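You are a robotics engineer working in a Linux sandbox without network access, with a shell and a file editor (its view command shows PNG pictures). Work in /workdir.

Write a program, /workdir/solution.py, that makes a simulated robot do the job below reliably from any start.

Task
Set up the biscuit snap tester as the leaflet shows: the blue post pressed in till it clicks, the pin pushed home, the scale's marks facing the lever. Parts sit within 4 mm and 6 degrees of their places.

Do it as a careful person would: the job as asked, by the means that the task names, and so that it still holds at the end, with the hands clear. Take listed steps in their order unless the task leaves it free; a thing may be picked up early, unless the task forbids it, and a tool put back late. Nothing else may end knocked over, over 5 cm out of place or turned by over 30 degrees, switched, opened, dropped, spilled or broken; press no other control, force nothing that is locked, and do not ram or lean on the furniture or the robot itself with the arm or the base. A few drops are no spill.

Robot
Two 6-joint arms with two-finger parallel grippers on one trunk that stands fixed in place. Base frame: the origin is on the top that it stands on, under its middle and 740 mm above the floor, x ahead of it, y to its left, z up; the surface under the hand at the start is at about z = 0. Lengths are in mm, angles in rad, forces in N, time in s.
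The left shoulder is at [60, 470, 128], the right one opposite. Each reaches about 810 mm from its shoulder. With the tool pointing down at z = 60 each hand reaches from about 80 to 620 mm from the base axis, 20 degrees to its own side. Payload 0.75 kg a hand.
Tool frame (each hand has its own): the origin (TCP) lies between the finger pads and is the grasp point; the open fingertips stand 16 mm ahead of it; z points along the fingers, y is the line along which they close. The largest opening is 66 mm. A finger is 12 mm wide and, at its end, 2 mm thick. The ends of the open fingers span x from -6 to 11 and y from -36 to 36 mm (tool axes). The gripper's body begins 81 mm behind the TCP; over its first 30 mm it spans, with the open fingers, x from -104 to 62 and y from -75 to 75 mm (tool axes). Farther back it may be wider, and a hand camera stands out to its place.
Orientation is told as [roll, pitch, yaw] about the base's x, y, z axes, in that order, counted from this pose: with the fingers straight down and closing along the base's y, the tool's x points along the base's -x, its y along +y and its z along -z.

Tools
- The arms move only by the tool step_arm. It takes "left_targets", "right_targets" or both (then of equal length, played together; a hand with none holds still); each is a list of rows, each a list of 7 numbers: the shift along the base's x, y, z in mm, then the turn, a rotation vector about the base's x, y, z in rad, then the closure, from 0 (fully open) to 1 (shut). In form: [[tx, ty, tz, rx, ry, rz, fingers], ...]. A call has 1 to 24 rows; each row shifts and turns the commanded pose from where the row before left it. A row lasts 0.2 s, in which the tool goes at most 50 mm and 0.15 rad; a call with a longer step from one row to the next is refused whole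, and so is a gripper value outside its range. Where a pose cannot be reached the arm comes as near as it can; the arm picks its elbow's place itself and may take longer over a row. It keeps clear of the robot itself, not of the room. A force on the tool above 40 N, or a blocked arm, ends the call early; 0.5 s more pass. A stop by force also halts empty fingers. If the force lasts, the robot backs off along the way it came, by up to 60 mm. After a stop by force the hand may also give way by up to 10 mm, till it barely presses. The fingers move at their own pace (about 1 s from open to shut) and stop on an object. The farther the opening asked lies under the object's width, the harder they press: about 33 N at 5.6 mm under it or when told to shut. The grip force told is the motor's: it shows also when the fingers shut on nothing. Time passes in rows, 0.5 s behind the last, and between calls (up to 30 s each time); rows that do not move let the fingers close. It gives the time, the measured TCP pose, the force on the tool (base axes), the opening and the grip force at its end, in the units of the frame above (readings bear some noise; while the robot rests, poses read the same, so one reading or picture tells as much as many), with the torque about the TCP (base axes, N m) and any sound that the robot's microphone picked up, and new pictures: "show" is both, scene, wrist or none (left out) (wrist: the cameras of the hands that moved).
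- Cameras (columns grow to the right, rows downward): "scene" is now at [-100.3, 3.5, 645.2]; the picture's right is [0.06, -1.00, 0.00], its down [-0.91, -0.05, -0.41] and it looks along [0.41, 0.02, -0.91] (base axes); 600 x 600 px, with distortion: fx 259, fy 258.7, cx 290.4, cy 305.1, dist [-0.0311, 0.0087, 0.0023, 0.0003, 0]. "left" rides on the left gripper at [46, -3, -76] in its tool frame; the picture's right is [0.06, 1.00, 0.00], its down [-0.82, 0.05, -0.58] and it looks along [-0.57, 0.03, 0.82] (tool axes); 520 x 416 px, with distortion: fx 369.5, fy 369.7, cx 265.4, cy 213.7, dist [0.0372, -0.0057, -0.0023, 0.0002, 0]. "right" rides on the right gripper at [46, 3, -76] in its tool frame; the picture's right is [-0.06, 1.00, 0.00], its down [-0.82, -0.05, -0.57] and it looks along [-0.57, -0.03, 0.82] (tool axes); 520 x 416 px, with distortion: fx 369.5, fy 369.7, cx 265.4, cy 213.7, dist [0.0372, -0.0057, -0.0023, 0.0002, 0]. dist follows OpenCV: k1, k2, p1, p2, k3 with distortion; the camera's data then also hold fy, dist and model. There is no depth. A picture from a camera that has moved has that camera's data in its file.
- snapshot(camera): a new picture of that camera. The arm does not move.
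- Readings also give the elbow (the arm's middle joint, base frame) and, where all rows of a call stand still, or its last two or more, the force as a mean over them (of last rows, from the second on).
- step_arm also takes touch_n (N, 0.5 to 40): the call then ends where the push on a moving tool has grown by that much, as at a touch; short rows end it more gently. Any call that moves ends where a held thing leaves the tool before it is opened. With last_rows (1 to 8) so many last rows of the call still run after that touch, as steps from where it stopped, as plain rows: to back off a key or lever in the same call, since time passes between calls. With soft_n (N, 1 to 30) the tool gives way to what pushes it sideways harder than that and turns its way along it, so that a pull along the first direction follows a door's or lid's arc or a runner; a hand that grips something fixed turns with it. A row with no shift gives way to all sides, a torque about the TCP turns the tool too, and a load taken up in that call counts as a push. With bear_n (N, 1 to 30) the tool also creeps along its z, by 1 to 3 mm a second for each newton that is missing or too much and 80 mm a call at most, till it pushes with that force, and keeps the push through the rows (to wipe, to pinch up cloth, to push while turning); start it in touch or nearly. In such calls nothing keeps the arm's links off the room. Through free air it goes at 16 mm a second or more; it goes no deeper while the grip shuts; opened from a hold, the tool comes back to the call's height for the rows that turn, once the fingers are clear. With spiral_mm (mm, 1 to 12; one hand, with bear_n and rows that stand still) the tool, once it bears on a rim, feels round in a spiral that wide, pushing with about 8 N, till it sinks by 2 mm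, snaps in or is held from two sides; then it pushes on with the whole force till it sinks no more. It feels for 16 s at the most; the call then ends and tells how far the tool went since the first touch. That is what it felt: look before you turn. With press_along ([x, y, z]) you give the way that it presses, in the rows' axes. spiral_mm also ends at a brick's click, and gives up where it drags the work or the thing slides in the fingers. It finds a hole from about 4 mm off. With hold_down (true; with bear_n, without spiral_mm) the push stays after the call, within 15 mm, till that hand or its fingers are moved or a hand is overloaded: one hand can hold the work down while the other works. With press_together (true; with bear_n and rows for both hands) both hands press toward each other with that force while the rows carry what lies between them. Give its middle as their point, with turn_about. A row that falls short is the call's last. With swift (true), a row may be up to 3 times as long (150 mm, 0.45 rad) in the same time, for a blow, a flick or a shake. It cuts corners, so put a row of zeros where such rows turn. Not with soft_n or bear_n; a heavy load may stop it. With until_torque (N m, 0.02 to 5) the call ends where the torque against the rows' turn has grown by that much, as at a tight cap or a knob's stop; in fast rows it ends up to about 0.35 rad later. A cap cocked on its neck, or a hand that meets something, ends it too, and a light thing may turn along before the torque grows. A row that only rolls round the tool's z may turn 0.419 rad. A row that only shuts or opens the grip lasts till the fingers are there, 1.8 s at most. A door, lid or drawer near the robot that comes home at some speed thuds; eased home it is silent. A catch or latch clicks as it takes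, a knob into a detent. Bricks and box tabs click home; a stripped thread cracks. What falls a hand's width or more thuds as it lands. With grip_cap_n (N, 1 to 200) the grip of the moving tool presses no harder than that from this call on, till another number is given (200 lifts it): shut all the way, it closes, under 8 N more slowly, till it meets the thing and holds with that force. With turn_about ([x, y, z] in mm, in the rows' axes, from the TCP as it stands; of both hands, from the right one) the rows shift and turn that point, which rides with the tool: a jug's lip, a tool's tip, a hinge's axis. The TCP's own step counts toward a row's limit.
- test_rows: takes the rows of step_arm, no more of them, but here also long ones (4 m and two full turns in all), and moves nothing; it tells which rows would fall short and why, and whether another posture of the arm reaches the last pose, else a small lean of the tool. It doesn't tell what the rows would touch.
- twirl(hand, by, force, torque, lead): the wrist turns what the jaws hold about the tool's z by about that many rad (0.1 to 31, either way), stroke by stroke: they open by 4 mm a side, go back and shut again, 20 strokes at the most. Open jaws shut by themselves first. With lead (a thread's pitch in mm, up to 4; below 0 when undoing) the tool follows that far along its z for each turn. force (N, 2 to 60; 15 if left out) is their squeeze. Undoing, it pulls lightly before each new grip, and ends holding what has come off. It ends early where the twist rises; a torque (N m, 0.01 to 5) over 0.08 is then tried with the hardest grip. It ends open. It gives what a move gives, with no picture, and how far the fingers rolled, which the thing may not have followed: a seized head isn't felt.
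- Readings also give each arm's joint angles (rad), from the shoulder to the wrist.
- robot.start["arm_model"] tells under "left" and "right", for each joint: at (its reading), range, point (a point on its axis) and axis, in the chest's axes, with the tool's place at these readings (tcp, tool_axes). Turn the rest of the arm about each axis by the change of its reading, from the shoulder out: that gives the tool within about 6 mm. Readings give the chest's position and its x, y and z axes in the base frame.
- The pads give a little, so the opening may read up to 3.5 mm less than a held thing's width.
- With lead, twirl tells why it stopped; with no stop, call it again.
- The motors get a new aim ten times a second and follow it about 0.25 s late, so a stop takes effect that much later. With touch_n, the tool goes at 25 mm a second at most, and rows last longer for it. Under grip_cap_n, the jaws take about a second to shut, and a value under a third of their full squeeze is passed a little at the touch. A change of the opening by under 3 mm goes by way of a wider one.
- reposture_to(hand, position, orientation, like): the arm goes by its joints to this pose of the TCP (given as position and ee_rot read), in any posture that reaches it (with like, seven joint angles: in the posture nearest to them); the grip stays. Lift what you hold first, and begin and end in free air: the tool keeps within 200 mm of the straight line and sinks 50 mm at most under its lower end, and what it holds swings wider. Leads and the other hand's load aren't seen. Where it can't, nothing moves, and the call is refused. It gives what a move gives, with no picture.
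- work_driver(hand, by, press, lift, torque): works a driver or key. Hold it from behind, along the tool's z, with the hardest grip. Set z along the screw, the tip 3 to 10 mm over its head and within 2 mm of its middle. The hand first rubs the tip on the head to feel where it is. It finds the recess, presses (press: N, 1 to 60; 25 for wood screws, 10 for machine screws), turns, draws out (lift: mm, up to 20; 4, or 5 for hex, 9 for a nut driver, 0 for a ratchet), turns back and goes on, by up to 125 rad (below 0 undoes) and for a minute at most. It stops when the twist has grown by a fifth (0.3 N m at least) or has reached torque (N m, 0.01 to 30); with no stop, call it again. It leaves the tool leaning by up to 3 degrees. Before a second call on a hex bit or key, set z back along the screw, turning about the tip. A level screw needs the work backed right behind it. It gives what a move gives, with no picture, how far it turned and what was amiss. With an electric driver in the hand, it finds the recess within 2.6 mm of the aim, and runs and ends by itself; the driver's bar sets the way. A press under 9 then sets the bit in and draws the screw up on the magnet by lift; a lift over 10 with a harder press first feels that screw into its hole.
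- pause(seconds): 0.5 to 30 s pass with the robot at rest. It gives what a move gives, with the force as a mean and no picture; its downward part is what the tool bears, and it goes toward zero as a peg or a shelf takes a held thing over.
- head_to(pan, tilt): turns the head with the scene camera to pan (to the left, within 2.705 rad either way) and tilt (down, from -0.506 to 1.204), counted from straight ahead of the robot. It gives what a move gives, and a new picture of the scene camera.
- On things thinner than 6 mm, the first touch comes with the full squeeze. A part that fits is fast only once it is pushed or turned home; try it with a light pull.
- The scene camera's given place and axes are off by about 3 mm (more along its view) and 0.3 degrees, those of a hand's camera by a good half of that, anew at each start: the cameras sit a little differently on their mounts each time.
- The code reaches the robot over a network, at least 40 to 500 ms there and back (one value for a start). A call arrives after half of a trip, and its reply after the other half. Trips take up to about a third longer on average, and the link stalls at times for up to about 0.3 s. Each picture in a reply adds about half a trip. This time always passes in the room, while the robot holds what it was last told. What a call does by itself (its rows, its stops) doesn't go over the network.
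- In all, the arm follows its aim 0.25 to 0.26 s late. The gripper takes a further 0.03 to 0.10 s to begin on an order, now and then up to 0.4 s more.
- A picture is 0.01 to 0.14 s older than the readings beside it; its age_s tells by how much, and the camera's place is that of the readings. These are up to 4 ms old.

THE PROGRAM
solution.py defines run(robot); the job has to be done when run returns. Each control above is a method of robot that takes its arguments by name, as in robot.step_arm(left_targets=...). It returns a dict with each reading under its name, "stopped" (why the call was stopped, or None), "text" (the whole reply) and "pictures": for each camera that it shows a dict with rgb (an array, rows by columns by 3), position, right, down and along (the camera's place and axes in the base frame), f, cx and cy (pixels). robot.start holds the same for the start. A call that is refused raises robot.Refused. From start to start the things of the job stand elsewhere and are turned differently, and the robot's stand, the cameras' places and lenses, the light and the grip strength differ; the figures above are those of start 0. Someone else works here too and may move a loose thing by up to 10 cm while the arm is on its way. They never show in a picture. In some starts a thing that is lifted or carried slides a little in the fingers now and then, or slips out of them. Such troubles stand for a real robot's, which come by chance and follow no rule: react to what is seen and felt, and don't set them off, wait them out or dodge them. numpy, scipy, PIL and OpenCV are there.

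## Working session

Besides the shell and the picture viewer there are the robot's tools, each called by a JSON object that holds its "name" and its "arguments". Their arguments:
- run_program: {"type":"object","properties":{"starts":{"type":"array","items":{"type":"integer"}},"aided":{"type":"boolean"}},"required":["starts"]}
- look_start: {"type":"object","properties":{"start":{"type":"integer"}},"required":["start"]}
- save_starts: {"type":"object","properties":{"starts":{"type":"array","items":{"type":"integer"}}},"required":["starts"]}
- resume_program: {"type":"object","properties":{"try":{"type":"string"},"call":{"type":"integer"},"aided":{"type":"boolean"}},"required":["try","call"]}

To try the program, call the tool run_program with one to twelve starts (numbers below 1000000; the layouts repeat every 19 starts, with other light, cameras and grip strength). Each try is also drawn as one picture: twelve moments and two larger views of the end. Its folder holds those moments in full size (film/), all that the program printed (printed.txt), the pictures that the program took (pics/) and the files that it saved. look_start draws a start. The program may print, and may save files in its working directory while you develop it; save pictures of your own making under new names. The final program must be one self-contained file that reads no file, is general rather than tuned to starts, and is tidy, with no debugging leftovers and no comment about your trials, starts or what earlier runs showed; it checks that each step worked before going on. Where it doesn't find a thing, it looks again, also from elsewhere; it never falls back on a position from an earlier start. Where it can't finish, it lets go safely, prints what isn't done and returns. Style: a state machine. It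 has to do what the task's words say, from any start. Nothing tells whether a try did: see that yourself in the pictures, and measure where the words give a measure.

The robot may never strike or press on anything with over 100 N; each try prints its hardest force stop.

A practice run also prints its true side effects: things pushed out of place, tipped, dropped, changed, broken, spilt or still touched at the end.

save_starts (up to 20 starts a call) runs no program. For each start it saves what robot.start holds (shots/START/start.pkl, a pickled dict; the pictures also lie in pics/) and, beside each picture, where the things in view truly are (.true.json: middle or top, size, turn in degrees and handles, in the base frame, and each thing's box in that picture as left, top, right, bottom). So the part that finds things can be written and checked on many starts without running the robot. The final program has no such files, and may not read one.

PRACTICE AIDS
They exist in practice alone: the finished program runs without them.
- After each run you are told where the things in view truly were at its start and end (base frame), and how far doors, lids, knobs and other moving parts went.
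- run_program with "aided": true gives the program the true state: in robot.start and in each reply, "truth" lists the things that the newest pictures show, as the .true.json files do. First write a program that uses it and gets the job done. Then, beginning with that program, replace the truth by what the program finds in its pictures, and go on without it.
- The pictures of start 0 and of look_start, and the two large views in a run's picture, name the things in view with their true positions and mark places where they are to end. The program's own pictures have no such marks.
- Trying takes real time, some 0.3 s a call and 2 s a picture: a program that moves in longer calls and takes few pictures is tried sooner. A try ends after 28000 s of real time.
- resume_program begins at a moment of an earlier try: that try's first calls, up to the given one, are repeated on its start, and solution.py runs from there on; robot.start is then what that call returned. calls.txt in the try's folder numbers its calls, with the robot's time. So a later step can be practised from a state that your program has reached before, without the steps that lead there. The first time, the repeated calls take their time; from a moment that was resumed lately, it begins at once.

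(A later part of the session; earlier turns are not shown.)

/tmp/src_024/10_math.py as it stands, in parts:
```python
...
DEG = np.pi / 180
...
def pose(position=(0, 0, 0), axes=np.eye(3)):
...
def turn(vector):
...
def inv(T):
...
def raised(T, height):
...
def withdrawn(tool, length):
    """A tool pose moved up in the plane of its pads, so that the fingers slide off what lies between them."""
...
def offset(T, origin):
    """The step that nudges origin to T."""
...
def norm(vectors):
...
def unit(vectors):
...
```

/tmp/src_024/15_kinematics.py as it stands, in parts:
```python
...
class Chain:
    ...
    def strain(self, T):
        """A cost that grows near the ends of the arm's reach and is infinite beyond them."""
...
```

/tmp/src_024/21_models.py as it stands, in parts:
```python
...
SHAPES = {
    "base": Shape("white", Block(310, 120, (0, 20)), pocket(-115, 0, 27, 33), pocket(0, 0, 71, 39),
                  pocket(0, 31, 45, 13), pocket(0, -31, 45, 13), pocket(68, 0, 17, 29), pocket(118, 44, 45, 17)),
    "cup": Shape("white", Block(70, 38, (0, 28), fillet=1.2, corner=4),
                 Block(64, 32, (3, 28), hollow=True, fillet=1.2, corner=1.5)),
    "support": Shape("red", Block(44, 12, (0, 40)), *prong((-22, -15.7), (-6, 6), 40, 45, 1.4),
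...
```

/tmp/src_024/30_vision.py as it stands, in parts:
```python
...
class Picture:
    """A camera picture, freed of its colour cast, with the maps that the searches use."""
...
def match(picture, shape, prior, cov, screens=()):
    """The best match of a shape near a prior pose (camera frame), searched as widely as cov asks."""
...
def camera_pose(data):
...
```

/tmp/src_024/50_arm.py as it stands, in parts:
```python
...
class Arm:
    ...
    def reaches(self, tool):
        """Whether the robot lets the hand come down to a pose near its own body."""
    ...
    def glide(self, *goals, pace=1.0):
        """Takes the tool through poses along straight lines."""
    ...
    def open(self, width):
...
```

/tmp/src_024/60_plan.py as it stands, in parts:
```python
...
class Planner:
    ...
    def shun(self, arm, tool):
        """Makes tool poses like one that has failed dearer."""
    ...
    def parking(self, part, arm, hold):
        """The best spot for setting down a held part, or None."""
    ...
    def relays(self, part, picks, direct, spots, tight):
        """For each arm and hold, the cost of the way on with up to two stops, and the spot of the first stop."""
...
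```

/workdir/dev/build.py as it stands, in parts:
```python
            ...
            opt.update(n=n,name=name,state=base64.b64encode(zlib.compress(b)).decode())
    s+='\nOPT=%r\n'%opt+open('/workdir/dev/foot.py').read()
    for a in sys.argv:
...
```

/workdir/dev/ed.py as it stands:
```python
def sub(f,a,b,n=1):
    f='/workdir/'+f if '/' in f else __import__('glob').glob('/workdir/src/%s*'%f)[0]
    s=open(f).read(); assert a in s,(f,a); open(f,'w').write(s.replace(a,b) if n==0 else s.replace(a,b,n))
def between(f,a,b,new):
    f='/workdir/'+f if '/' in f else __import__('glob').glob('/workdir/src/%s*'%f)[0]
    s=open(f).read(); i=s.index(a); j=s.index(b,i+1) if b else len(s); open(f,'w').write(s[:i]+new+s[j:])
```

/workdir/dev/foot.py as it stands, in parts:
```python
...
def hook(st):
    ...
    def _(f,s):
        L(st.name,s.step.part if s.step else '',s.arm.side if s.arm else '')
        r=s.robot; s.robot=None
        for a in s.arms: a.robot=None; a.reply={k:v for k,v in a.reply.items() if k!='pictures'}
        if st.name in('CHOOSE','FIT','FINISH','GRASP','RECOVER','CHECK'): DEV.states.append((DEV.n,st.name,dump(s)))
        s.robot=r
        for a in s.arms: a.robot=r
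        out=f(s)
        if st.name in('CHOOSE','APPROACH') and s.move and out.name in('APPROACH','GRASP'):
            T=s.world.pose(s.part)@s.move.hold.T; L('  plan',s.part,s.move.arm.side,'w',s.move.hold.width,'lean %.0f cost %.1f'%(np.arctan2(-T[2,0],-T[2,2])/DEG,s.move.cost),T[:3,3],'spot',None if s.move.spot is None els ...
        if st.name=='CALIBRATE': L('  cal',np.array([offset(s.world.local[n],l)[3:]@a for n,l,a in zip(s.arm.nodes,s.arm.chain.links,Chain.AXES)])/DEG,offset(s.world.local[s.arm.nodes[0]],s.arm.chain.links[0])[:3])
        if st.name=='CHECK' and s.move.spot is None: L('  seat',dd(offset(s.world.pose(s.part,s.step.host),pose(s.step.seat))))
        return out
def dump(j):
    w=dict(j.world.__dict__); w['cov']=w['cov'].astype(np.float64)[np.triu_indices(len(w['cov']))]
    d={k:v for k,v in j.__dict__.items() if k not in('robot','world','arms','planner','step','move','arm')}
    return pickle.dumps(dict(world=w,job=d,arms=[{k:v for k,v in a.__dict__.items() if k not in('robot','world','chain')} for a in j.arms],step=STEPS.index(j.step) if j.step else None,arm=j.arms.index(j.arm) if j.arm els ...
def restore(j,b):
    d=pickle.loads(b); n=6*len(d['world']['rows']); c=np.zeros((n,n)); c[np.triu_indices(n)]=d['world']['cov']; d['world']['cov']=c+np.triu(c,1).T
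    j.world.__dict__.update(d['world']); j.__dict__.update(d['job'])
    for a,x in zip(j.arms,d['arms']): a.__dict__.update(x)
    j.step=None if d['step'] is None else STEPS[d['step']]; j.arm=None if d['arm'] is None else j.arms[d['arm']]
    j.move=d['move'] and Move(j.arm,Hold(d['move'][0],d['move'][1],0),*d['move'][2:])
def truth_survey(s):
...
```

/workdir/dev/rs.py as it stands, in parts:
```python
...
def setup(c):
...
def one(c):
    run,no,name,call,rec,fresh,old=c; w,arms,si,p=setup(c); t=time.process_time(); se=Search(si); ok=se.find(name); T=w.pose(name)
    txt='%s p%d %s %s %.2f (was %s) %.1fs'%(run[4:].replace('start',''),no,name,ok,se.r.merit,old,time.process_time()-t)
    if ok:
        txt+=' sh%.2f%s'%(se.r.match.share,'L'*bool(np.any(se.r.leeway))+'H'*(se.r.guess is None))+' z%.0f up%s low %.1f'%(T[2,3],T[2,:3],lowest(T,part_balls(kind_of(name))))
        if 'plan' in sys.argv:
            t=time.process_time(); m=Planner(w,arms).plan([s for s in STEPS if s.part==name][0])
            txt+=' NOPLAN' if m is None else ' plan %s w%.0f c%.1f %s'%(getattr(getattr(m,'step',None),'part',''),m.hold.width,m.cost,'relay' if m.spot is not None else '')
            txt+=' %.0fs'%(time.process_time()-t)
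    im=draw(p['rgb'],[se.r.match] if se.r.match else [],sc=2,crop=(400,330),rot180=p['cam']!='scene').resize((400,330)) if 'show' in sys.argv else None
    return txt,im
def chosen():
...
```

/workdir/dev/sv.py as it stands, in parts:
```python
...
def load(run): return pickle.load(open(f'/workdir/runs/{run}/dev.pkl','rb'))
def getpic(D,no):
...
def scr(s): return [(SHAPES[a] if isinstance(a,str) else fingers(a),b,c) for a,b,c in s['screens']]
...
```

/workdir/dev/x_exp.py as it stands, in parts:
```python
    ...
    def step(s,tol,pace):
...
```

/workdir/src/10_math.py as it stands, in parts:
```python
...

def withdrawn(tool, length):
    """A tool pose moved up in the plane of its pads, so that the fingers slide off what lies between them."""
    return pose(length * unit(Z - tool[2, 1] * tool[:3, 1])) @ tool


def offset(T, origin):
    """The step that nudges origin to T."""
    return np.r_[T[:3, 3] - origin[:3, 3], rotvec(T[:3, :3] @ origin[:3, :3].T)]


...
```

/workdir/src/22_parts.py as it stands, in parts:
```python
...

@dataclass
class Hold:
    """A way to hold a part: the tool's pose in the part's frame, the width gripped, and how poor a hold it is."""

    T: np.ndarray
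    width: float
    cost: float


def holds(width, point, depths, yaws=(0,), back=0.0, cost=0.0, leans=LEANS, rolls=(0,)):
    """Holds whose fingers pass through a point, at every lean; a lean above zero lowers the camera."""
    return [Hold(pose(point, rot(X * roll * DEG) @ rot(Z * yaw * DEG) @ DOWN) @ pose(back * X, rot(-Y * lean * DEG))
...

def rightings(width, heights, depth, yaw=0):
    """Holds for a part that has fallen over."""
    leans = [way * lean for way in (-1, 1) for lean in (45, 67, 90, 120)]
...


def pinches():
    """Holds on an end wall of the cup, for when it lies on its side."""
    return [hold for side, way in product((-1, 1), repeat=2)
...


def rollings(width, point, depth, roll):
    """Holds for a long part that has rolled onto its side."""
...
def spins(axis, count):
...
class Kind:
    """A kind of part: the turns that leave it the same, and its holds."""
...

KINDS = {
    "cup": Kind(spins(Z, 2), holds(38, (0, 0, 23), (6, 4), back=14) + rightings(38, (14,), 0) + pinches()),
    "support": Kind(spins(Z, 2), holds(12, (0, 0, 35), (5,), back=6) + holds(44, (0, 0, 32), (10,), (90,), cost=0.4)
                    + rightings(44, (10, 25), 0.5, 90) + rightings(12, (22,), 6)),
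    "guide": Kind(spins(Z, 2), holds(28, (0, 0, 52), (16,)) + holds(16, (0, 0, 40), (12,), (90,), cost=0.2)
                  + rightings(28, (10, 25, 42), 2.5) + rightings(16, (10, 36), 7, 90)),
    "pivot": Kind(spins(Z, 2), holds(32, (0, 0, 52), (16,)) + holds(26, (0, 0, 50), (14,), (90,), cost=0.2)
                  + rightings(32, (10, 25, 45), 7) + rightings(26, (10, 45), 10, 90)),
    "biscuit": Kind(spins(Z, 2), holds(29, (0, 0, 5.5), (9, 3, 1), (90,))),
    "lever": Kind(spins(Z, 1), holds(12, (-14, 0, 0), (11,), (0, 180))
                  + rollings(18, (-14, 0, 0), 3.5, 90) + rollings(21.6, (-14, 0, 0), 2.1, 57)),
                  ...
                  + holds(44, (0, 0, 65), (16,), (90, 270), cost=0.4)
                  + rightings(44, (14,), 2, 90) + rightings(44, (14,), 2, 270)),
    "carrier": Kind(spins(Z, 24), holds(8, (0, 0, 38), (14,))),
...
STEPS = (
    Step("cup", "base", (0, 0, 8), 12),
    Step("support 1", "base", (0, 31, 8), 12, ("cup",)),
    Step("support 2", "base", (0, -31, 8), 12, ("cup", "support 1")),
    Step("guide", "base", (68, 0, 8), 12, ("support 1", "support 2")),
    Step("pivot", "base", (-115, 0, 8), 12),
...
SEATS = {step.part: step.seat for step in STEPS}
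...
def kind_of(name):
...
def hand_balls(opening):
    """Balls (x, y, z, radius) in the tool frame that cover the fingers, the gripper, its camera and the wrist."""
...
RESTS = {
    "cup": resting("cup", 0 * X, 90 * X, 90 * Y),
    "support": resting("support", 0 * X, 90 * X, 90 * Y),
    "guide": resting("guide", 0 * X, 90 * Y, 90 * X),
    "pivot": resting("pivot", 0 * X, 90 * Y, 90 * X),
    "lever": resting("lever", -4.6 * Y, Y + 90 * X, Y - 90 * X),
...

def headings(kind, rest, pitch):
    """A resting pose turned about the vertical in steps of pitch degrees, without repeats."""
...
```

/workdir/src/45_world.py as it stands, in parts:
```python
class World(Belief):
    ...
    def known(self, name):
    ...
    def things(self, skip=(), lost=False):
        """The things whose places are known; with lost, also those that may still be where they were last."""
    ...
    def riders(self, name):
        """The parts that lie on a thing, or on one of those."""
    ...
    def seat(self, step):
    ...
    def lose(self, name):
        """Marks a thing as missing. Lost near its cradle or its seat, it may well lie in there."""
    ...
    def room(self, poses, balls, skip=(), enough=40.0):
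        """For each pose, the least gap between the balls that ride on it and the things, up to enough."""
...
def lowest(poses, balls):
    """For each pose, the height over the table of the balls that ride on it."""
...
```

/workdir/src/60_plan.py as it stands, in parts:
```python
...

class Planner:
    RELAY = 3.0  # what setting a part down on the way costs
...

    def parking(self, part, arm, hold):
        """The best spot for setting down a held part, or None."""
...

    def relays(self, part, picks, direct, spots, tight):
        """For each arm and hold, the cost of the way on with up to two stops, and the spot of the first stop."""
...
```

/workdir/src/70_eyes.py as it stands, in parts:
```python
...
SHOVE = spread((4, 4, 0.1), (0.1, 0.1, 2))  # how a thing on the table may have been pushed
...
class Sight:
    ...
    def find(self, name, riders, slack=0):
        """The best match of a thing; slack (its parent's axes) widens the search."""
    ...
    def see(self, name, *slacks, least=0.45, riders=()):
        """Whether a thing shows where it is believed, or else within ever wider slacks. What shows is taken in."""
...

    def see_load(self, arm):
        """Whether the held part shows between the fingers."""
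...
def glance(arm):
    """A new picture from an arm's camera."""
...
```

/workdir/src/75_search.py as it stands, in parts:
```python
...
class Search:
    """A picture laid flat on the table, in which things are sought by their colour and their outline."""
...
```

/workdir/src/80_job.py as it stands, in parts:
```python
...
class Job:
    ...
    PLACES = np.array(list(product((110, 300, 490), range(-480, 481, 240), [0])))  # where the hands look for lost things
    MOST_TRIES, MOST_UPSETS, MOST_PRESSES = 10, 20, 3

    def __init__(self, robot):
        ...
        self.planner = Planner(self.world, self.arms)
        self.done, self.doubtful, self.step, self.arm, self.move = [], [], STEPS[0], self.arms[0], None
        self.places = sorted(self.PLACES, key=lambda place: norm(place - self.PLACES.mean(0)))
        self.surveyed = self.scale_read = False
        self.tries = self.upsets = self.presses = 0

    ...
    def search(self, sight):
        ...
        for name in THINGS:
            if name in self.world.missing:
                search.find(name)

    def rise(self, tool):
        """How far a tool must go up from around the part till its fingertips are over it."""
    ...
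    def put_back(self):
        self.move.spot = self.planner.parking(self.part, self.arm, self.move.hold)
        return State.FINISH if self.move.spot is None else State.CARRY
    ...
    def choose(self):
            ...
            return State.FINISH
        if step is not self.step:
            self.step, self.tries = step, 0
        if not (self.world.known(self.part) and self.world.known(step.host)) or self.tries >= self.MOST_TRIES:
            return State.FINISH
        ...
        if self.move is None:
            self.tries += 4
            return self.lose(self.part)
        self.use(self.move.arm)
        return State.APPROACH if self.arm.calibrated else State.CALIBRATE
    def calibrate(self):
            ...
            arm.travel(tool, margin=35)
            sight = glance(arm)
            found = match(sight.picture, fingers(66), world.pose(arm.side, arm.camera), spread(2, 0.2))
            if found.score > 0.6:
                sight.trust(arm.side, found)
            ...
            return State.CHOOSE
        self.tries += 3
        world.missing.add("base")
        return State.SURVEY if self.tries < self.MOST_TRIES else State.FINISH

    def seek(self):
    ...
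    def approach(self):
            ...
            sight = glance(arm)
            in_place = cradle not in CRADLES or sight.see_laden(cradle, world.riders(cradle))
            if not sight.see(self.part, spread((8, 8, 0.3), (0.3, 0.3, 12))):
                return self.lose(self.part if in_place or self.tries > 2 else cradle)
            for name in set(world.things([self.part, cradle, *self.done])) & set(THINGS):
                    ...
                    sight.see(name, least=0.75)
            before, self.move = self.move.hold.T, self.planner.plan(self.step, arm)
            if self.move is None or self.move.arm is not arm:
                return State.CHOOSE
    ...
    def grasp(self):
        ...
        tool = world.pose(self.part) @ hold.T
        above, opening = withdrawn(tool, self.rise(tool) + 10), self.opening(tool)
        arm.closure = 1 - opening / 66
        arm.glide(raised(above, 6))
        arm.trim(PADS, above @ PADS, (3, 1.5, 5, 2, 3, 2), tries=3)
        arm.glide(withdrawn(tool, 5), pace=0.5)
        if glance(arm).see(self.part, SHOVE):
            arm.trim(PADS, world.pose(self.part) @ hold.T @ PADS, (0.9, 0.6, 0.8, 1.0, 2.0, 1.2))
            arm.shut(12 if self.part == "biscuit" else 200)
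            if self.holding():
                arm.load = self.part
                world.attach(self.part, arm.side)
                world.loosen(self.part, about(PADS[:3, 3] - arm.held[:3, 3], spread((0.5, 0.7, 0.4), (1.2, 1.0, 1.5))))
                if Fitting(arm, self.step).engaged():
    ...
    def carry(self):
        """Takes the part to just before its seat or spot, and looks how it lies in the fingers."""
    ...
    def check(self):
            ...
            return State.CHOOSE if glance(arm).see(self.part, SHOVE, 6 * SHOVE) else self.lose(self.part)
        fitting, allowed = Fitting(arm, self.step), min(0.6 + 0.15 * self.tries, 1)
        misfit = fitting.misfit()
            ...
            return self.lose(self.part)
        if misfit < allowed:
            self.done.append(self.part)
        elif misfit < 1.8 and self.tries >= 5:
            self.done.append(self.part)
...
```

View /workdir/pics/m.png

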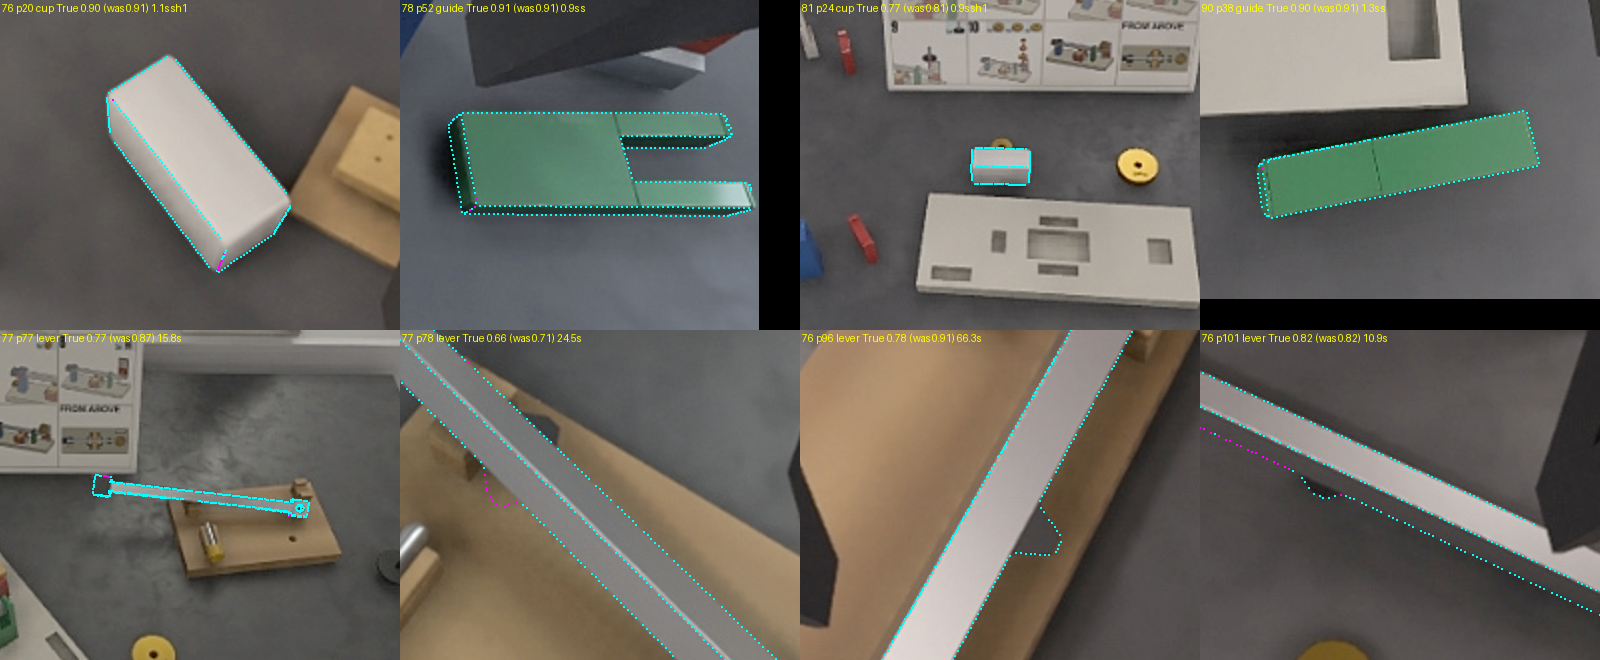

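```bash
cd /workdir/dev && cat > np_.py <<'E'
from rs import *
for c in chosen():
    w,arms,si,p=setup(c); name=c[2]; Search(si).find(name); T=w.pose(name); K=KINDS[kind_of(name)]
    print(c[0],name,T[:3,3],'axis',T[:3,2])
    for h in K.holds:
        for tw in K.twins:
            tool=T@tw@h.T
            if tool[2,2]>-.53: continue
            st=[max(a.chain.strain(tool),a.chain.strain(raised(tool,30))) for a in arms]
            if np.isinf(min(st)): continue
            b=hand_balls(h.width+4); body=b[b[:,3]>10]; fing=b[b[:,3]<10]
            def worst(bb): return min((round(float(w.room(tool,bb,[x for x in w.things(lost=True) if x!=n])),1),n) for n in w.things([name]))
            print('  w%.0f lean %.0f'%(h.width,np.arctan2(-tool[2,0],-tool[2,2])/DEG),'strain',np.array(st),'low %.1f'%lowest(tool,b),worst(fing),worst(body))
E
python3 np_.py '024*78:52' '024*81:24' '024*90:38'
```

```text
024_start78 guide [234.81 218.21   7.97] axis [-0.95 -0.32 -0.  ]
  w28 lean 45 strain [ 0. inf] low -7.6 (-6.7, 'scale') (6.5, 'scale')
  w28 lean 55 strain [ 0. inf] low -6.0 (-4.3, 'scale') (15.1, 'scale')
  w28 lean -57 strain [ 0. inf] low -33.1 (-5.3, 'scale') (11.9, 'scale')
  w28 lean -51 strain [ 0. inf] low -19.1 (-7.1, 'scale') (6.3, 'scale')
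  w28 lean -45 strain [ 0. inf] low -7.6 (-5.7, 'scale') (3.5, 'scale')
  w28 lean 45 strain [ 0. inf] low 2.0 (-4.4, 'scale') (-16.1, 'scale')
  w28 lean 23 strain [ 0. inf] low 3.0 (-7.7, 'scale') (-17.3, 'scale')
  w28 lean 0 strain [ 0. inf] low 4.8 (0.7, 'scale') (-3.9, 'scale')
  w28 lean -30 strain [ 0. inf] low 2.6 (-7.3, 'pivot') (-7.7, 'pivot')
  w28 lean -45 strain [ 0. inf] low 2.0 (-5.3, 'scale') (-16.8, 'scale')
  w28 lean -23 strain [ 0. inf] low 3.0 (-6.1, 'scale') (-18.2, 'scale')
  w28 lean -0 strain [ 0. inf] low 4.8 (0.6, 'pivot') (-1.7, 'scale')
  w28 lean 30 strain [ 0. inf] low 2.6 (-5.8, 'pivot') (-5.0, 'pivot')
  w28 lean 45 strain [ 0. inf] low 2.0 (-8.5, 'scale') (-10.0, 'scale')
  w28 lean 23 strain [ 0. inf] low 3.0 (-5.2, 'scale') (-12.8, 'scale')
  w28 lean 0 strain [ 0. inf] low 4.8 (-4.0, 'scale') (-7.1, 'scale')
  w28 lean -30 strain [ 0. inf] low 2.6 (-6.2, 'pivot') (-15.5, 'pivot')
  w28 lean -45 strain [ 0. inf] low 2.0 (-7.7, 'scale') (-11.7, 'scale')
  w28 lean -23 strain [ 0. inf] low 3.0 (-6.7, 'scale') (-13.7, 'scale')
  w28 lean -0 strain [ 0. inf] low 4.8 (-2.3, 'scale') (-7.0, 'scale')
  w28 lean 30 strain [ 0. inf] low 2.6 (-8.0, 'pivot') (-17.1, 'pivot')
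  w28 lean 45 strain [ 0. inf] low 2.0 (-6.5, 'scale') (6.1, 'scale')
  w28 lean 23 strain [ 0. inf] low 3.0 (-5.8, 'scale') (-9.3, 'scale')
  w28 lean 0 strain [ 0. inf] low 4.8 (-8.2, 'scale') (-7.3, 'scale')
  w28 lean -30 strain [ 0. inf] low 2.6 (-1.1, 'pivot') (-15.5, 'pivot')
  w28 lean -45 strain [ 0. inf] low 2.0 (-5.6, 'scale') (3.9, 'scale')
  w28 lean -23 strain [ 0. inf] low 3.0 (-5.4, 'scale') (-8.1, 'scale')
  w28 lean -0 strain [ 0. inf] low 4.8 (-7.5, 'scale') (-7.3, 'scale')
  w28 lean 30 strain [ 0. inf] low 2.6 (-5.3, 'pivot') (-17.1, 'pivot')
024_start81 cup [349.73 -10.05  19.  ] axis [ 1.   -0.03  0.  ]
024_start90 guide [235.18 169.47  13.98] axis [ 0.88  0.48 -0.  ]
  w16 lean 45 strain [ 0. inf] low 1.3 (-2.2, 'base') (15.2, 'base')
  w16 lean 55 strain [ 0. inf] low 2.3 (-4.4, 'base') (5.4, 'base')
  w16 lean -57 strain [ 0. inf] low -24.8 (-4.4, 'base') (5.1, 'pivot')
  w16 lean -51 strain [ 0. inf] low -10.5 (-2.4, 'base') (8.5, 'pivot')
  w16 lean -45 strain [ 0. inf] low 1.3 (-2.4, 'base') (10.2, 'pivot')
  w16 lean 45 strain [ 0. inf] low 4.8 (-3.6, 'base') (16.0, 'base')
  w16 lean 23 strain [ 0. inf] low 4.9 (-3.4, 'base') (40.0, 'base')
  w16 lean 0 strain [ 0. inf] low 6.3 (-1.8, 'base') (40.0, 'base')
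  w16 lean -30 strain [ 0. inf] low 4.7 (-0.5, 'base') (40.0, 'base')
  w16 lean -45 strain [ 0. inf] low 4.8 (-3.7, 'base') (7.7, 'base')
  w16 lean -23 strain [ 0. inf] low 4.9 (-3.0, 'base') (40.0, 'base')
  w16 lean -0 strain [ 0. inf] low 6.3 (-1.2, 'base') (40.0, 'base')
  w16 lean 30 strain [ 0. inf] low 4.7 (-0.1, 'base') (40.0, 'base')
  w16 lean 45 strain [ 0. inf] low 4.8 (-2.3, 'base') (18.0, 'base')
  w16 lean 23 strain [ 0. inf] low 4.9 (-0.1, 'base') (40.0, 'base')
  w16 lean 0 strain [ 0. inf] low 6.3 (-0.0, 'base') (40.0, 'base')
  w16 lean -30 strain [ 0. inf] low 4.7 (-3.1, 'base') (40.0, 'base')
  w16 lean -45 strain [ 0. inf] low 4.8 (-1.1, 'base') (10.6, 'pivot')
  w16 lean -23 strain [ 0. inf] low 4.9 (-0.2, 'base') (34.6, 'pivot')
  w16 lean -0 strain [ 0. inf] low 6.3 (-0.1, 'base') (40.0, 'base')
  w16 lean 30 strain [ 0. inf] low 4.7 (-3.3, 'base') (40.0, 'base')
```

```bash
cd /workdir && cat > /tmp/e3.py <<'E'
import sys; sys.path.insert(0,'/workdir/dev')
from ed import *
between('22','def rightings','def pinches','''def rightings(width, heights, depths, yaws=(0,)):
    """Holds for a part that has fallen over."""
    leans = [way * lean for way in (-1, 1) for lean in (45, 67, 90, 120)]
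    return [hold for z in heights for hold in holds(width, (0, 0, z), depths, yaws, 0, 1.5, leans)]


''')
between('22','KINDS = {','    "biscuit"','''KINDS = {
    "cup": Kind(spins(Z, 2), holds(38, (0, 0, 23), (6, 4), back=14)
                + rightings(38, (14,), (0,)) + rollings(28, (0, 0, 14), -8, 90) + pinches()),
    "support": Kind(spins(Z, 2), holds(12, (0, 0, 35), (5,), back=6) + holds(44, (0, 0, 32), (10,), (90,), cost=0.4)
                    + rightings(44, (10, 25), (0.5,), (90,)) + rightings(12, (22,), (6, -8))),
    "guide": Kind(spins(Z, 2), holds(28, (0, 0, 52), (16,)) + holds(16, (0, 0, 40), (12,), (90,), cost=0.2)
                  + rightings(28, (10, 25, 42, 70), (2.5,)) + rightings(16, (10, 36, 70), (7, -6), (90,))),
    "pivot": Kind(spins(Z, 2), holds(32, (0, 0, 52), (16,)) + holds(26, (0, 0, 50), (14,), (90,), cost=0.2)
                  + rightings(32, (10, 25, 45), (7, -4)) + rightings(26, (10, 45), (10, -6), (90,))),
''')
sub('22','rightings(44, (14,), 2, 90) + rightings(44, (14,), 2, 270))','rightings(44, (14,), (2,), (90, 270)) + rightings(44, (50,), (1,), (90, 270)))')
sub('22','''def headings(''','''def likenesses(kind, T):
    """The poses in which a lying part looks much as it does at T: end for end, and the lever rolled as well."""
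    middle = pose(carry(T, SHAPES[kind].middle * (kind != "lever")))
    return [middle @ end @ inv(middle) @ T @ roll for end in spins(Z, 2) for roll in spins(X, 12 if kind == "lever" else 1)]


def headings(''')
sub('70','''    def see_load(self''','''    def see_lie(self, name):
        """Of the poses in which a tumbled part looks much the same, the one that shows best is believed."""
        world, merits = self.world, []
        if name in SEATS and not world.parent[name] and (world.pose(name)[2, 2] < 0.7 or name == "lever"):
            poses = likenesses(kind_of(name), world.pose(name))
            for world.local[name] in poses:
                merits.append(self.find(name, ()).merit - 0.02 * bool(merits))
            world.local[name] = poses[np.argmax(merits)]

    def see_load(self''')
between('60','@dataclass\nclass Move','class Planner','''@dataclass
class Move:
    """One pick and place. A step's part goes to its seat, or to a spot on the table: for another hold, or out of the way."""

    step: Step
    arm: Arm
    hold: Hold
    spot: np.ndarray = None


''')
between('60','    def parking(self','    def relays','''    def parking(self, move, least=0):
        """The best spot for setting down a move's part, at least this far from where it is; None if there is none."""
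        part, hand = move.step.part, self.arms.index(move.arm)
        spots, tight = self.spots(part)
        ways = norm(spots[:, :3, 3] - self.world.middle(part))
        costs = self.costs(part, spots, [move.hold], around=False)[:, hand].min((1, 2)) + tight + ways / 300 + 5 * (ways < least)
        return next((spot for spot in spots[np.argsort(costs)[:200]] if self.costs(part, [spot], [move.hold])[0, hand].min() < 5), None)

    def plan(self, step, arm=None):
        """The next move that brings a part toward its seat, or None. An arm that is given is preferred."""
        for _ in range(25):
            move = self.cheapest(step, arm) or self.clearing(step, arm)
            if move is None or move.arm.reaches(self.world.pose(move.step.part) @ move.hold.T):
                return move
            self.shun(move.arm, self.world.pose(move.step.part) @ move.hold.T)
        return None

    def picks(self, part, arm):
        """What it costs to pick a part up, by arm, twin and hold."""
        choices, changes = KINDS[kind_of(part)].holds, [[[arm not in (None, other)]] for other in self.arms]
        return self.costs(part, [self.world.pose(part)], choices)[0] + [hold.cost for hold in choices] + changes

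    def choice(self, step, costs):
        """The move that costs least, with the indices of its arm and hold."""
        kind, (a, twin, k) = KINDS[kind_of(step.part)], np.unravel_index(costs.argmin(), costs.shape)
        return Move(step, self.arms[a], Hold(kind.twins[twin] @ kind.holds[k].T, kind.holds[k].width, costs.min())), (a, k)

    def cheapest(self, step, arm):
        picks = self.picks(step.part, arm)
        onward = self.costs(step.part, [self.world.seat(step)], KINDS[kind_of(step.part)].holds, step)[0].min(1)
        stops = np.full(onward.shape, -1)
        if np.isfinite(picks.min()) and (picks + onward[:, None]).min() > self.RELAY + 1:
            spots, tight = self.spots(step.part)
            onward, stops = self.relays(step.part, picks.min(1), onward, spots, tight)
        move, index = self.choice(step, picks + onward[:, None])
        if stops[index] >= 0:
            move.spot = spots[stops[index]]
        return move if np.isfinite(move.hold.cost) else None

    def clearing(self, step, arm):
        """A move that takes the nearest loose neighbour out of a part's way, or None."""
        world, above = self.world, self.world.middle(step.part) + 40 * Z
        loose = [other for other in STEPS if other is not step and world.known(other.part) and not world.parent[other.part]]
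        for other in sorted(loose, key=lambda other: norm(world.middle(other.part) - above)):
            move, _ = self.choice(other, self.picks(other.part, arm))
            if np.isfinite(move.hold.cost) and norm(world.middle(other.part) - above) < 100:
                move.spot = self.parking(move, 200)
                return None if move.spot is None else move
        return None

''')
sub('80','''        self.done, self.doubtful, self.step, self.arm, self.move = [], [], STEPS[0], self.arms[0], None
''','''        self.done, self.doubtful, self.arm, self.move = [], [], self.arms[0], None
        self.goal = self.step = STEPS[0]  # the step that is due, and the one whose part is being handled
''')
sub('80','self.tries = self.upsets = self.presses = 0','self.tries = self.misfits = self.upsets = self.presses = 0')
sub('80','= 10, 20, 3','= 16, 20, 3')
sub('80','self.planner.parking(self.part, self.arm, self.move.hold)','self.planner.parking(self.move)')
sub('80','''        if step is not self.step:
            self.step, self.tries = step, 0
''','''        if step is not self.goal:
            self.tries = self.misfits = 0
        self.goal = self.step = step
''')
sub('80','''            self.tries += 4
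            return self.lose(self.part)
''','''            self.tries += 3
            return self.lose(self.part)
        self.step = self.move.step
''')
sub('80','''self.planner.plan(self.step, arm)
            if self.move is None or self.move.arm is not arm:''','''self.planner.plan(self.goal, arm)
            if self.move is None or self.move.arm is not arm or self.move.step is not self.step:''')
sub('80','''world.riders(cradle))
''','''world.riders(cradle))
            sight.see_lie(self.part)
''')
sub('80','''            if name in self.world.missing:
                search.find(name)
''','''            if name in self.world.missing and search.find(name) and name in self.world.strayed:
                sight.see_lie(name)
''')
sub('80','min(0.6 + 0.15 * self.tries, 1)','min(0.75 + 0.15 * self.misfits, 1)')
sub('80','''        if misfit < allowed:
            self.done.append(self.part)
        elif misfit < 1.8 and self.tries >= 5:''','''        self.misfits += misfit >= allowed
        if misfit < allowed:
            self.done.append(self.part)
        elif misfit < 1.8 and self.misfits >= 5:''')
# the pinch goes in along the fingers
sub('80','''        above, opening = withdrawn(tool, self.rise(tool) + 10), self.opening(tool)
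''','''        inside = hold.width < 4  # a finger in the cup goes in along its own length
        above, opening = withdrawn(tool, self.rise(tool) + 10, inside), self.opening(tool)
''')
sub('80','arm.glide(withdrawn(tool, 5), pace=0.5)','arm.glide(withdrawn(tool, 5, inside), pace=0.5)')
between('10','def withdrawn','def offset','''def withdrawn(tool, length, lengthwise=False):
    """A tool pose moved up in the plane of its pads, or else back, so that the fingers slide off what lies between them."""
    return pose(length * (-tool[:3, 2] if lengthwise else unit(Z - tool[2, 1] * tool[:3, 1]))) @ tool


''')
sub('dev/rs.py','m.hold.width,m.cost','m.hold.width,m.hold.cost')
sub('dev/rs.py',"ok=se.find(name); T","ok=se.find(name); T0=w.pose(name); ok and si.see_lie(name); turned=norm(offset(w.pose(name),T0)[3:])/DEG; turned>1 and (setattr(se.r,'match',si.find(name,())),si.see(name)); T")
sub('dev/rs.py',"txt+=' sh%.2f","txt+=' TURNED %.0f %.2f'%(turned,se.r.match.merit) if turned>1 else ''; txt+=' sh%.2f")
sub('dev/foot.py','s.move.cost','s.move.hold.cost'); sub('dev/foot.py','j.move.spot,j.move.cost)','j.move.spot)')
sub('dev/foot.py',"Move(j.arm,Hold(d['move'][0],d['move'][1],0),*d['move'][2:])","Move(j.step,j.arm,Hold(d['move'][0],d['move'][1],0),d['move'][2]); j.goal=next(s for s in STEPS if s.part not in j.done)")
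sub('dev/foot.py',"'planner','step','move'","'planner','step','goal','move'")
for f in('pl','pl2'): sub('dev/%s.py'%f,'m.cost','m.hold.cost',0)
E
python3 /tmp/e3.py; cd dev;  ./rq plan show '024*76:20' '024*78:52' '024*81:24,60' '024*90:38' '024*77:75,77,78' '024*76:96,101' '021*68' '024*79:97'
```

```text
76 p20 cup T .90 (was .91) 1.4s  z19 up[-. 1. 0] plan cup w3 c6.8 3s
78 p52 guide T .91 (was .91) 1.3s sh.97 z8 up[-1. 0 -.] plan guide w28 c7.5 relay 5s
81 p24 cup T .77 (was .81) 1.6s  z19 up[-. 1. 0] plan cup w28 c11.4 relay 3s
81 p60 pivot T .69 (was .78) 1.2s TURNED 180 .89 sh.57 z16 up[. 1. 0] plan pivot w26 c5.8 relay 6s
90 p38 guide T .90 (was .91) 1.7s  z14 up[-. 1. 0] plan guide w16 c7.6 relay 5s
77 p75 lever False .54 (was .73) 27.6s
77 p77 lever T .77 (was .87) 19.9s sh.81L z24 up[.06 .61 .79] low .2 NOPLAN 1s
77 p78 lever T .66 (was .71) 37.4s TURNED 60 .76 sh.90L z39 up[.11 -.71 .69] low 7.5 plan lever w12 c9.5 relay 3s
76 p96 lever T .78 (was .91) 72.7s sh.87L z36 up[-.06 .97 .25] low 15.2 plan lever w22 c13.6 relay 3s
76 p101 lever T .82 (was .82) 15.3s sh.94 z20 up[.08 0 1. ] plan lever w12 c2.0 0s
68 p50 lever T .68 (was .55) 46.4s sh.70 z30 up[-.01 1. 0 ] low 18.0 plan lever w22 c15.4 relay 3s
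79 p97 scale T .67 (was .72) 4.0s sh.98 z9 up[. -1. -.06] plan scale w44 c12.4 relay 2s
```

View /workdir/pics/m.png

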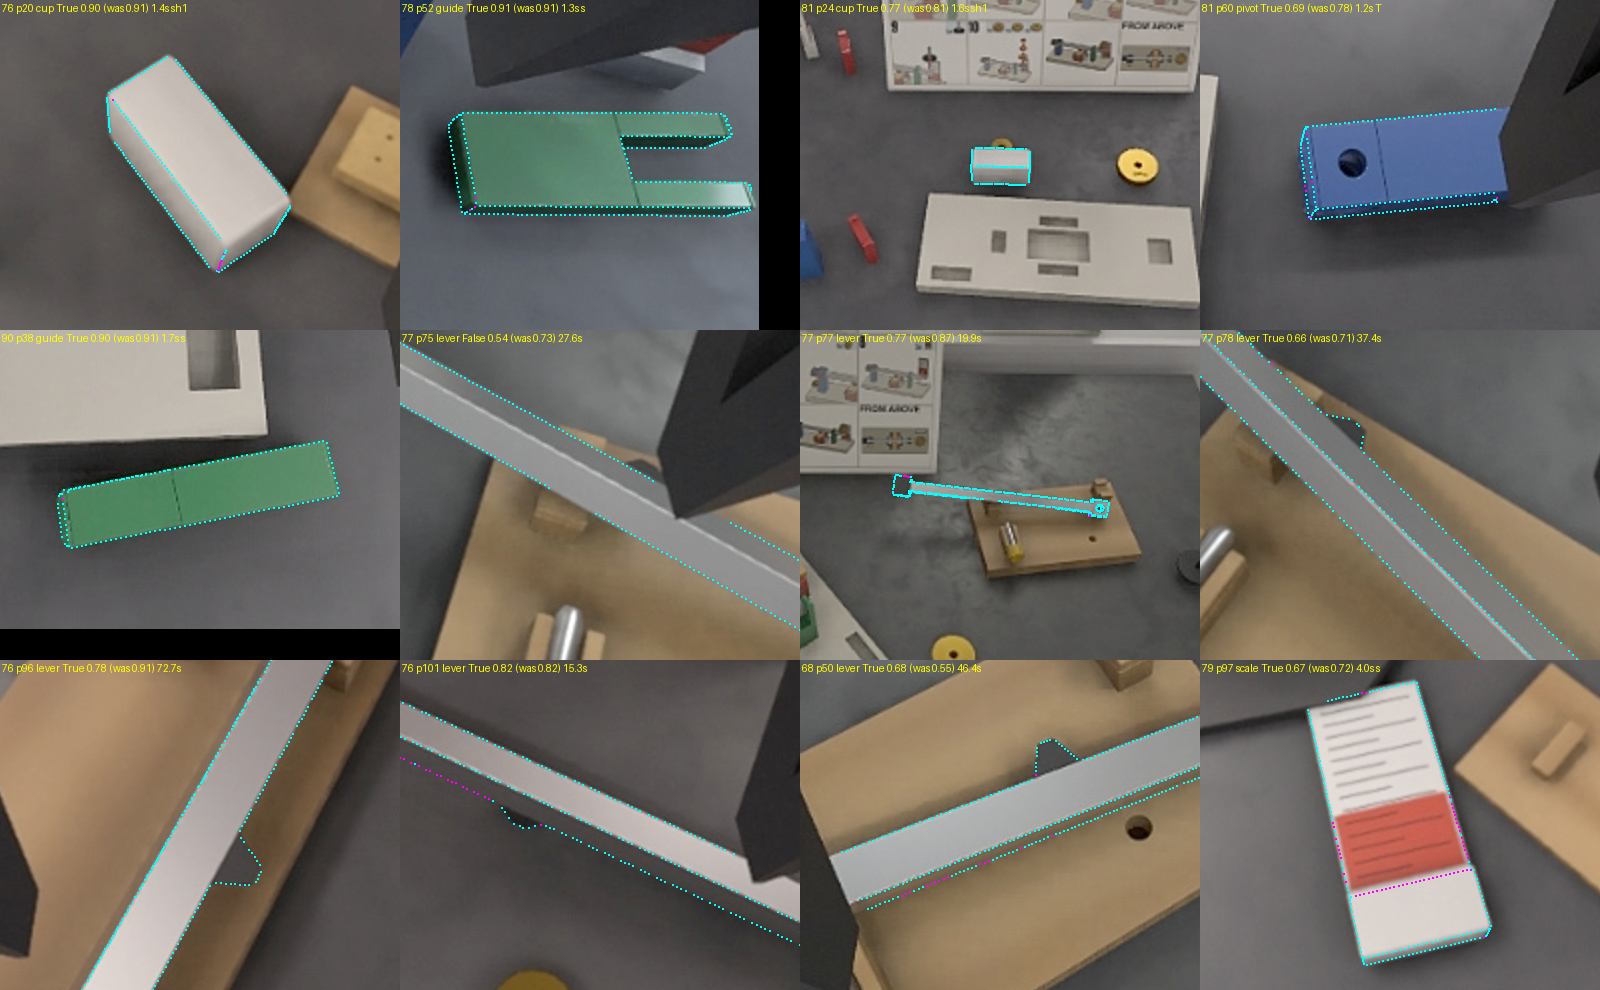

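```bash
cd /workdir && cat > /tmp/e4.py <<'E'
import sys; sys.path.insert(0,'/workdir/dev')
from ed import *
between('70','    def see_lie','    def see_load','''    def see_lie(self, name):
        """Of the poses in which a tumbled part looks much the same, the one with the most edges for it is believed."""
        world, votes = self.world, []
        if not world.parent[name] and (world.pose(name)[2, 2] < 0.7 or name == "lever"):
            poses = likenesses(kind_of(name), world.pose(name))
            for T in poses:
                world.local[name] = T
                found = self.find(name, ())
                votes.append((found.merit - (0.42 if votes else 0.4)) * found.length)
            world.local[name] = poses[np.argmax(votes)]

''')
E
python3 /tmp/e4.py; cd dev; cat > fl.py <<'E'
"""flip votes on logged matches of lying parts"""
from sv import *
import re as _re
for run in sys.argv[1:]:
  for d in sorted(glob.glob('/workdir/runs/'+run)):
    D=load(os.path.basename(d)); out=[]; seen=set()
    for k,s in enumerate(D['sees']):
        kind=kind_of(s['name'])
        if kind not in KINDS or s['parent'] or s['score']<.45 or (s['no'],s['name']) in seen: continue
        p=D['pics'][s['no']]; C=camera_pose(p); W=C@s['T']
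        if not (W[2,2]<.6 or kind=='lever'): continue
        seen.add((s['no'],s['name']))
        pic=Picture(getpic(D,s['no'])); up=min((R[2,:3]*sg for R in (RESTS[kind][:,None] if 0 else RESTS[kind]) for sg in ([1,1,1],[-1,-1,1])),key=lambda u:-u@W[2,:3]); up=W[:3,:3]@up
        F=turn(np.cross(up,Z)) if up[2]>.99 else np.eye(4); C=F@C
        ms=[match(pic,SHAPES[kind],inv(C)@T,s['cov'],scr(s)) for T in likenesses(kind,C@s['T'])]
        v=np.array([(m.merit-.4)*m.length for m in ms]); j=1+v[1:].argmax()
        out.append('%s#%d %d/%d%s'%(kind[:3],k,v[0],v[j],'!!%d'%j if v[j]>v[0] else ''))
    print(d[-11:],' '.join(out),flush=True)
E
export OMP_NUM_THREADS=1 OPENBLAS_NUM_THREADS=1; (python3 fl.py '024*7?' '020*45' > /tmp/a.txt &  python3 fl.py '024*8?' '021*64' '021*53'; wait; cat /tmp/a.txt);  ./rq '024*81:60' '024*77:78'
```

```text
024_start80 
024_start81 piv#136 194/228!!1 piv#139 224/290!!1
024_start82 sup#31 193/173 sup#34 258/142 sup#63 312/157 sup#67 333/127 piv#150 442/291 piv#154 371/277 piv#179 415/283 piv#183 408/269
024_start84 sup#38 229/137 sup#44 197/129 sup#50 368/138 sup#68 228/176 sup#75 227/131 sup#79 312/168 sup#81 275/118 sup#86 375/198
024_start85 piv#155 264/278!!1 piv#160 198/183 piv#164 390/262 piv#181 315/167 piv#183 564/229 lev#256 290/304!!6 lev#260 318/184
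024_start86 sup#29 319/184 sup#33 262/195 sup#38 304/160 sup#48 275/145 sup#52 411/155 sup#95 269/39 sup#99 378/-114 sup#104 330/161 sup#106 292/156 sup#109 442/148 gui#149 369/331 gui#152 298/257 gui#156 306/260 gui#159 289/170 gui#164 145/28
024_start89 sup#33 154/190!!1 sup#40 156/167!!1 gui#135 410/166 gui#139 458/188
021_start64 gui#50 292/158 piv#51 30/31!!1 gui#80 136/87 piv#81 579/323 gui#83 396/194 piv#121 384/264 piv#125 381/313 piv#129 368/245 piv#131 320/173 piv#134 529/248
021_start53 gui#90 180/83 gui#93 297/132
024_start76 sup#37 229/155 sup#40 196/146 sup#44 307/180 sup#47 276/141 sup#50 404/187 gui#85 438/215 gui#89 414/122 piv#184 274/129 piv#187 371/228 lev#261 386/383 lev#265 283/236 lev#273 366/336 lev#276 362/321
024_start77 gui#92 320/150 gui#95 257/132 piv#138 360/202 piv#142 434/221 piv#146 442/295 piv#148 271/160 piv#151 511/238 lev#237 148/265!!10 lev#241 93/102!!4
024_start78 sup#80 329/165 sup#86 375/156 sup#91 360/175 sup#93 332/139 sup#98 392/156
024_start79 sup#36 337/154 sup#40 343/101 sup#45 315/156 sup#47 280/128 sup#51 385/157 sca#337 198/128 sca#339 148/134
020_start45 piv#51 29/27 gui#52 196/84 gui#80 138/70 piv#81 572/297 gui#83 428/209 piv#120 365/242 piv#124 298/175 piv#128 434/197
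81 p60 pivot T .69 (was .78) 1.1s sh.80 z16 up[. 1. 0]
77 p78 lever T .66 (was .71) 37.5s TURNED 60 .76 sh.90L z39 up[.11 -.71 .69] low 7.5
```

```bash
cd /workdir && cat > /tmp/e5.py <<'E'
import sys; sys.path.insert(0,'/workdir/dev')
from ed import *
between('70','    def see_lie','    def see_load','''    def sees_turned(self, name):
        """Whether a tumbled part shows better in one of the poses that look much the same. If so, that is believed."""
        world, votes = self.world, []
        if world.parent[name] or not (name in world.strayed if name == "lever" else world.pose(name)[2, 2] < 0.7):
            return False
        poses = likenesses(kind_of(name), world.pose(name))
        for T in poses:
            world.local[name] = T
            found = self.find(name, ())
            votes.append(max(found.merit - 0.4, 0) * found.length * (0.9 if votes else 1))
        world.local[name] = poses[np.argmax(votes)]
        return np.argmax(votes) > 0

''')
sub('80','see_lie','sees_turned',0); sub('dev/rs.py','see_lie','sees_turned')
sub('80','''        if glance(arm).see(self.part, SHOVE):
''','''        sight = glance(arm)
        if not sight.sees_turned(self.part) and sight.see(self.part, SHOVE):
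''')
sub('80','''                arm.load = self.part
''','''                arm.load = self.part
                world.strayed.discard(self.part)
''')
E
python3 /tmp/e5.py; dev/lp 024_start89 75 115 | grep -v "push\|trim" | cut -c1-110; cd dev; python3 sv.py z1.3 024_start89 33 40 $(grep -A8 "CHECK support 1" ../runs/024_start89/log.txt | grep -m1 "see#.*support 1" | sed -E 's/.*see#([0-9]+).*/\1/')
cat > /tmp/ld.py <<'E'
import glob,re,collections
S=collections.defaultdict(list)
for f in glob.glob('/workdir/runs/02[014]*/log.txt'):
    part=None; best=None
    for l in open(f):
        m=re.match(r' *\d+ +\d+ ([A-Z_]+) (.*) (left|right)',l)
        if m:
            if best is not None: S[part.split()[0]].append(best)
            part=m[2] if m[1]=='CARRY' else None; best=None
        elif part:
            m=re.search(r'see#\d+ p\d+ %s +(wide )?sc (\S+) sur (\d+) len (\d+)'%part,l)
            if m: best=max(best or 0,(float(m[2])-.003*int(m[3]))*(int(m[4])>60))
for k,v in S.items(): print(k,len(v),[round(x,2) for x in sorted(v)[:6]])
E
python3 /tmp/ld.py
```

```text
75 search p17 support 1 True .81 [367.4 249.5 22] up .00
75 CHOOSE support 1 left
75 plan support 1 left w 12 lean -45 cost 6.8 [396.4 214.6 33.6] spot None
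75 APPROACH support 1 left
77 #33 p18 support 1 .69 s5 l515 [2.6 -.6 -.8 0 -.5 -.7]
77 #35 p18 guide .97 s4 l155 [1.8 .3 -.3 -.3 -.6 .4]
77 #36 p18 rest .84 s2 l472 [4.5 .1 -.3 -.2 .1 .8]
77 #37 p18 biscuit .75 s20 l340 [.2 0 .1 -.1 -4.7 0]
77 #38 p18 support 2 .88 s6 l264 [.2 .5 1.2 .7 -.2 0]
77 #39 p18 leaflet .00 s0 l0 [0 0 0 0 0 0]
77 plan support 1 left w 12 lean -45 cost 6.8 [395.8 213.8 33.6] spot None
77 GRASP support 1 left
81 #40 p19 support 1 .62 s4 l674 [.2 0 0 -.1 -.4 -.6]
84 shut 11.2 22.0
85 CARRY support 1 left
88 #42 p20 support 1 .55 s10 l651 [4 .1 .5 0 -3.9 -.4]
88 #45 p20 base+ .94 s0 l1026 [0 -.4 -.3 -.2 0 -.1]
88 #46 p20 cup .86 s1 l598 [.4 -.1 -.3 .3 -.2 .3]
88 FIT support 1 left
91 #48 p21 support 1 .57 s1 l656 [.2 0 -.2 .1 -.3 .1]
91 #51 p21 base+ .89 s0 l1190 [-.5 -.2 .2 -.1 0 0]
91 #52 p21 cup .81 s0 l709 [-.1 0 .1 .1 -.1 0]
102 #54 p22 support 1 .42 s6 l621 [.6 .1 .3 .4 -.1 -.4]
102 #57 p22 base+ .82 s0 l1169 [.2 0 -.4 .1 -.1 -.1]
102 #58 p22 cup .70 s0 l688 [.3 0 -.3 0 -.2 0]
104 #60 p23 support 1 .53 s7 l657 [1 0 .7 0 -.6 0]
104 #63 p23 base+ .83 s0 l1230 [-.2 .2 0 .1 0 0]
104 #64 p23 cup .62 s1 l681 [.2 -.1 -.1 -.3 -.1 0]
106 #66 p24 support 1 .53 s3 l667 [.5 0 -.2 -.1 -.6 .1]
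106 #69 p24 base+ .83 s0 l1261 [-.3 -.1 .2 0 0 0]
106 #70 p24 cup .58 s1 l683 [.1 -.3 .1 -.3 -.1 .1]
106 #71 p24 cup .58 s1 l683 [.1 -.3 .1 -.3 -.1 .1]
106 RELEASE support 1 left
108 open 19.0 19.4
110 CHECK support 1 left
111 #74 p25 base+ .86 s3 l1624 [-.6 -.2 -.2 .5 .2 0]
111 #75 p25 cup .87 s1 l800 [-.4 -.3 .2 .3 .1 -.1]
111 #76 p25 base .87 s1 l970 [.1 .3 -.1 -.2 0 .1]
111 #77 p25 support 1 .75 s1 l420 [.4 -.3 .2 -.2 -.4 .3]
111 seat [.2 -.3 .2 -.1 -.3 .3]
111 CHOOSE support 1 left
111 plan support 2 left w 44 lean 5 cost 1.3 [442.3 245.7 38.6] spot None
111 APPROACH support 2 left
113 #80 p26 support 2 .91 s2 l674 [-.2 -.7 .8 -.4 0 .6]
113 #81 p26 rest .00 s0 l0 [0 0 0 0 0 0]
113 #82 p26 biscuit .00 s0 l0 [0 0 0 0 0 0]
113 #83 p26 leaflet .99 s10 l260 [-.4 -3.5 -.9 -.1 0 .4]
113 plan support 2 left w 44 lean 5 cost 1.3 [442.3 245.4 38.6] spot None
113 GRASP support 2 left
cup 34 [0.57, 0.59, 0.62, 0.63, 0.65, 0.66]
support 87 [0.32, 0.6, 0.68, 0.7, 0.74, 0.75]
guide 40 [0.34, 0.51, 0.7, 0.71, 0.72, 0.72]
pivot 47 [0.25, 0.29, 0.37, 0.48, 0.51, 0.55]
biscuit 28 [0.89, 0.9, 0.91, 0.92, 0.92, 0.93]
lever 28 [0.58, 0.79, 0.8, 0.81, 0.82, 0.82]
pin 33 [0.64, 0.7, 0.76, 0.77, 0.78, 0.79]
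scale 28 [0.67, 0.67, 0.68, 0.71, 0.75, 0.75]
carrier 32 [0.79, 0.8, 0.81, 0.81, 0.83, 0.83]
large 31 [0.77, 0.78, 0.81, 0.81, 0.82, 0.82]
medium 29 [0.67, 0.69, 0.69, 0.69, 0.72, 0.73]
small 27 [0.72, 0.73, 0.74, 0.75, 0.76, 0.76]
```

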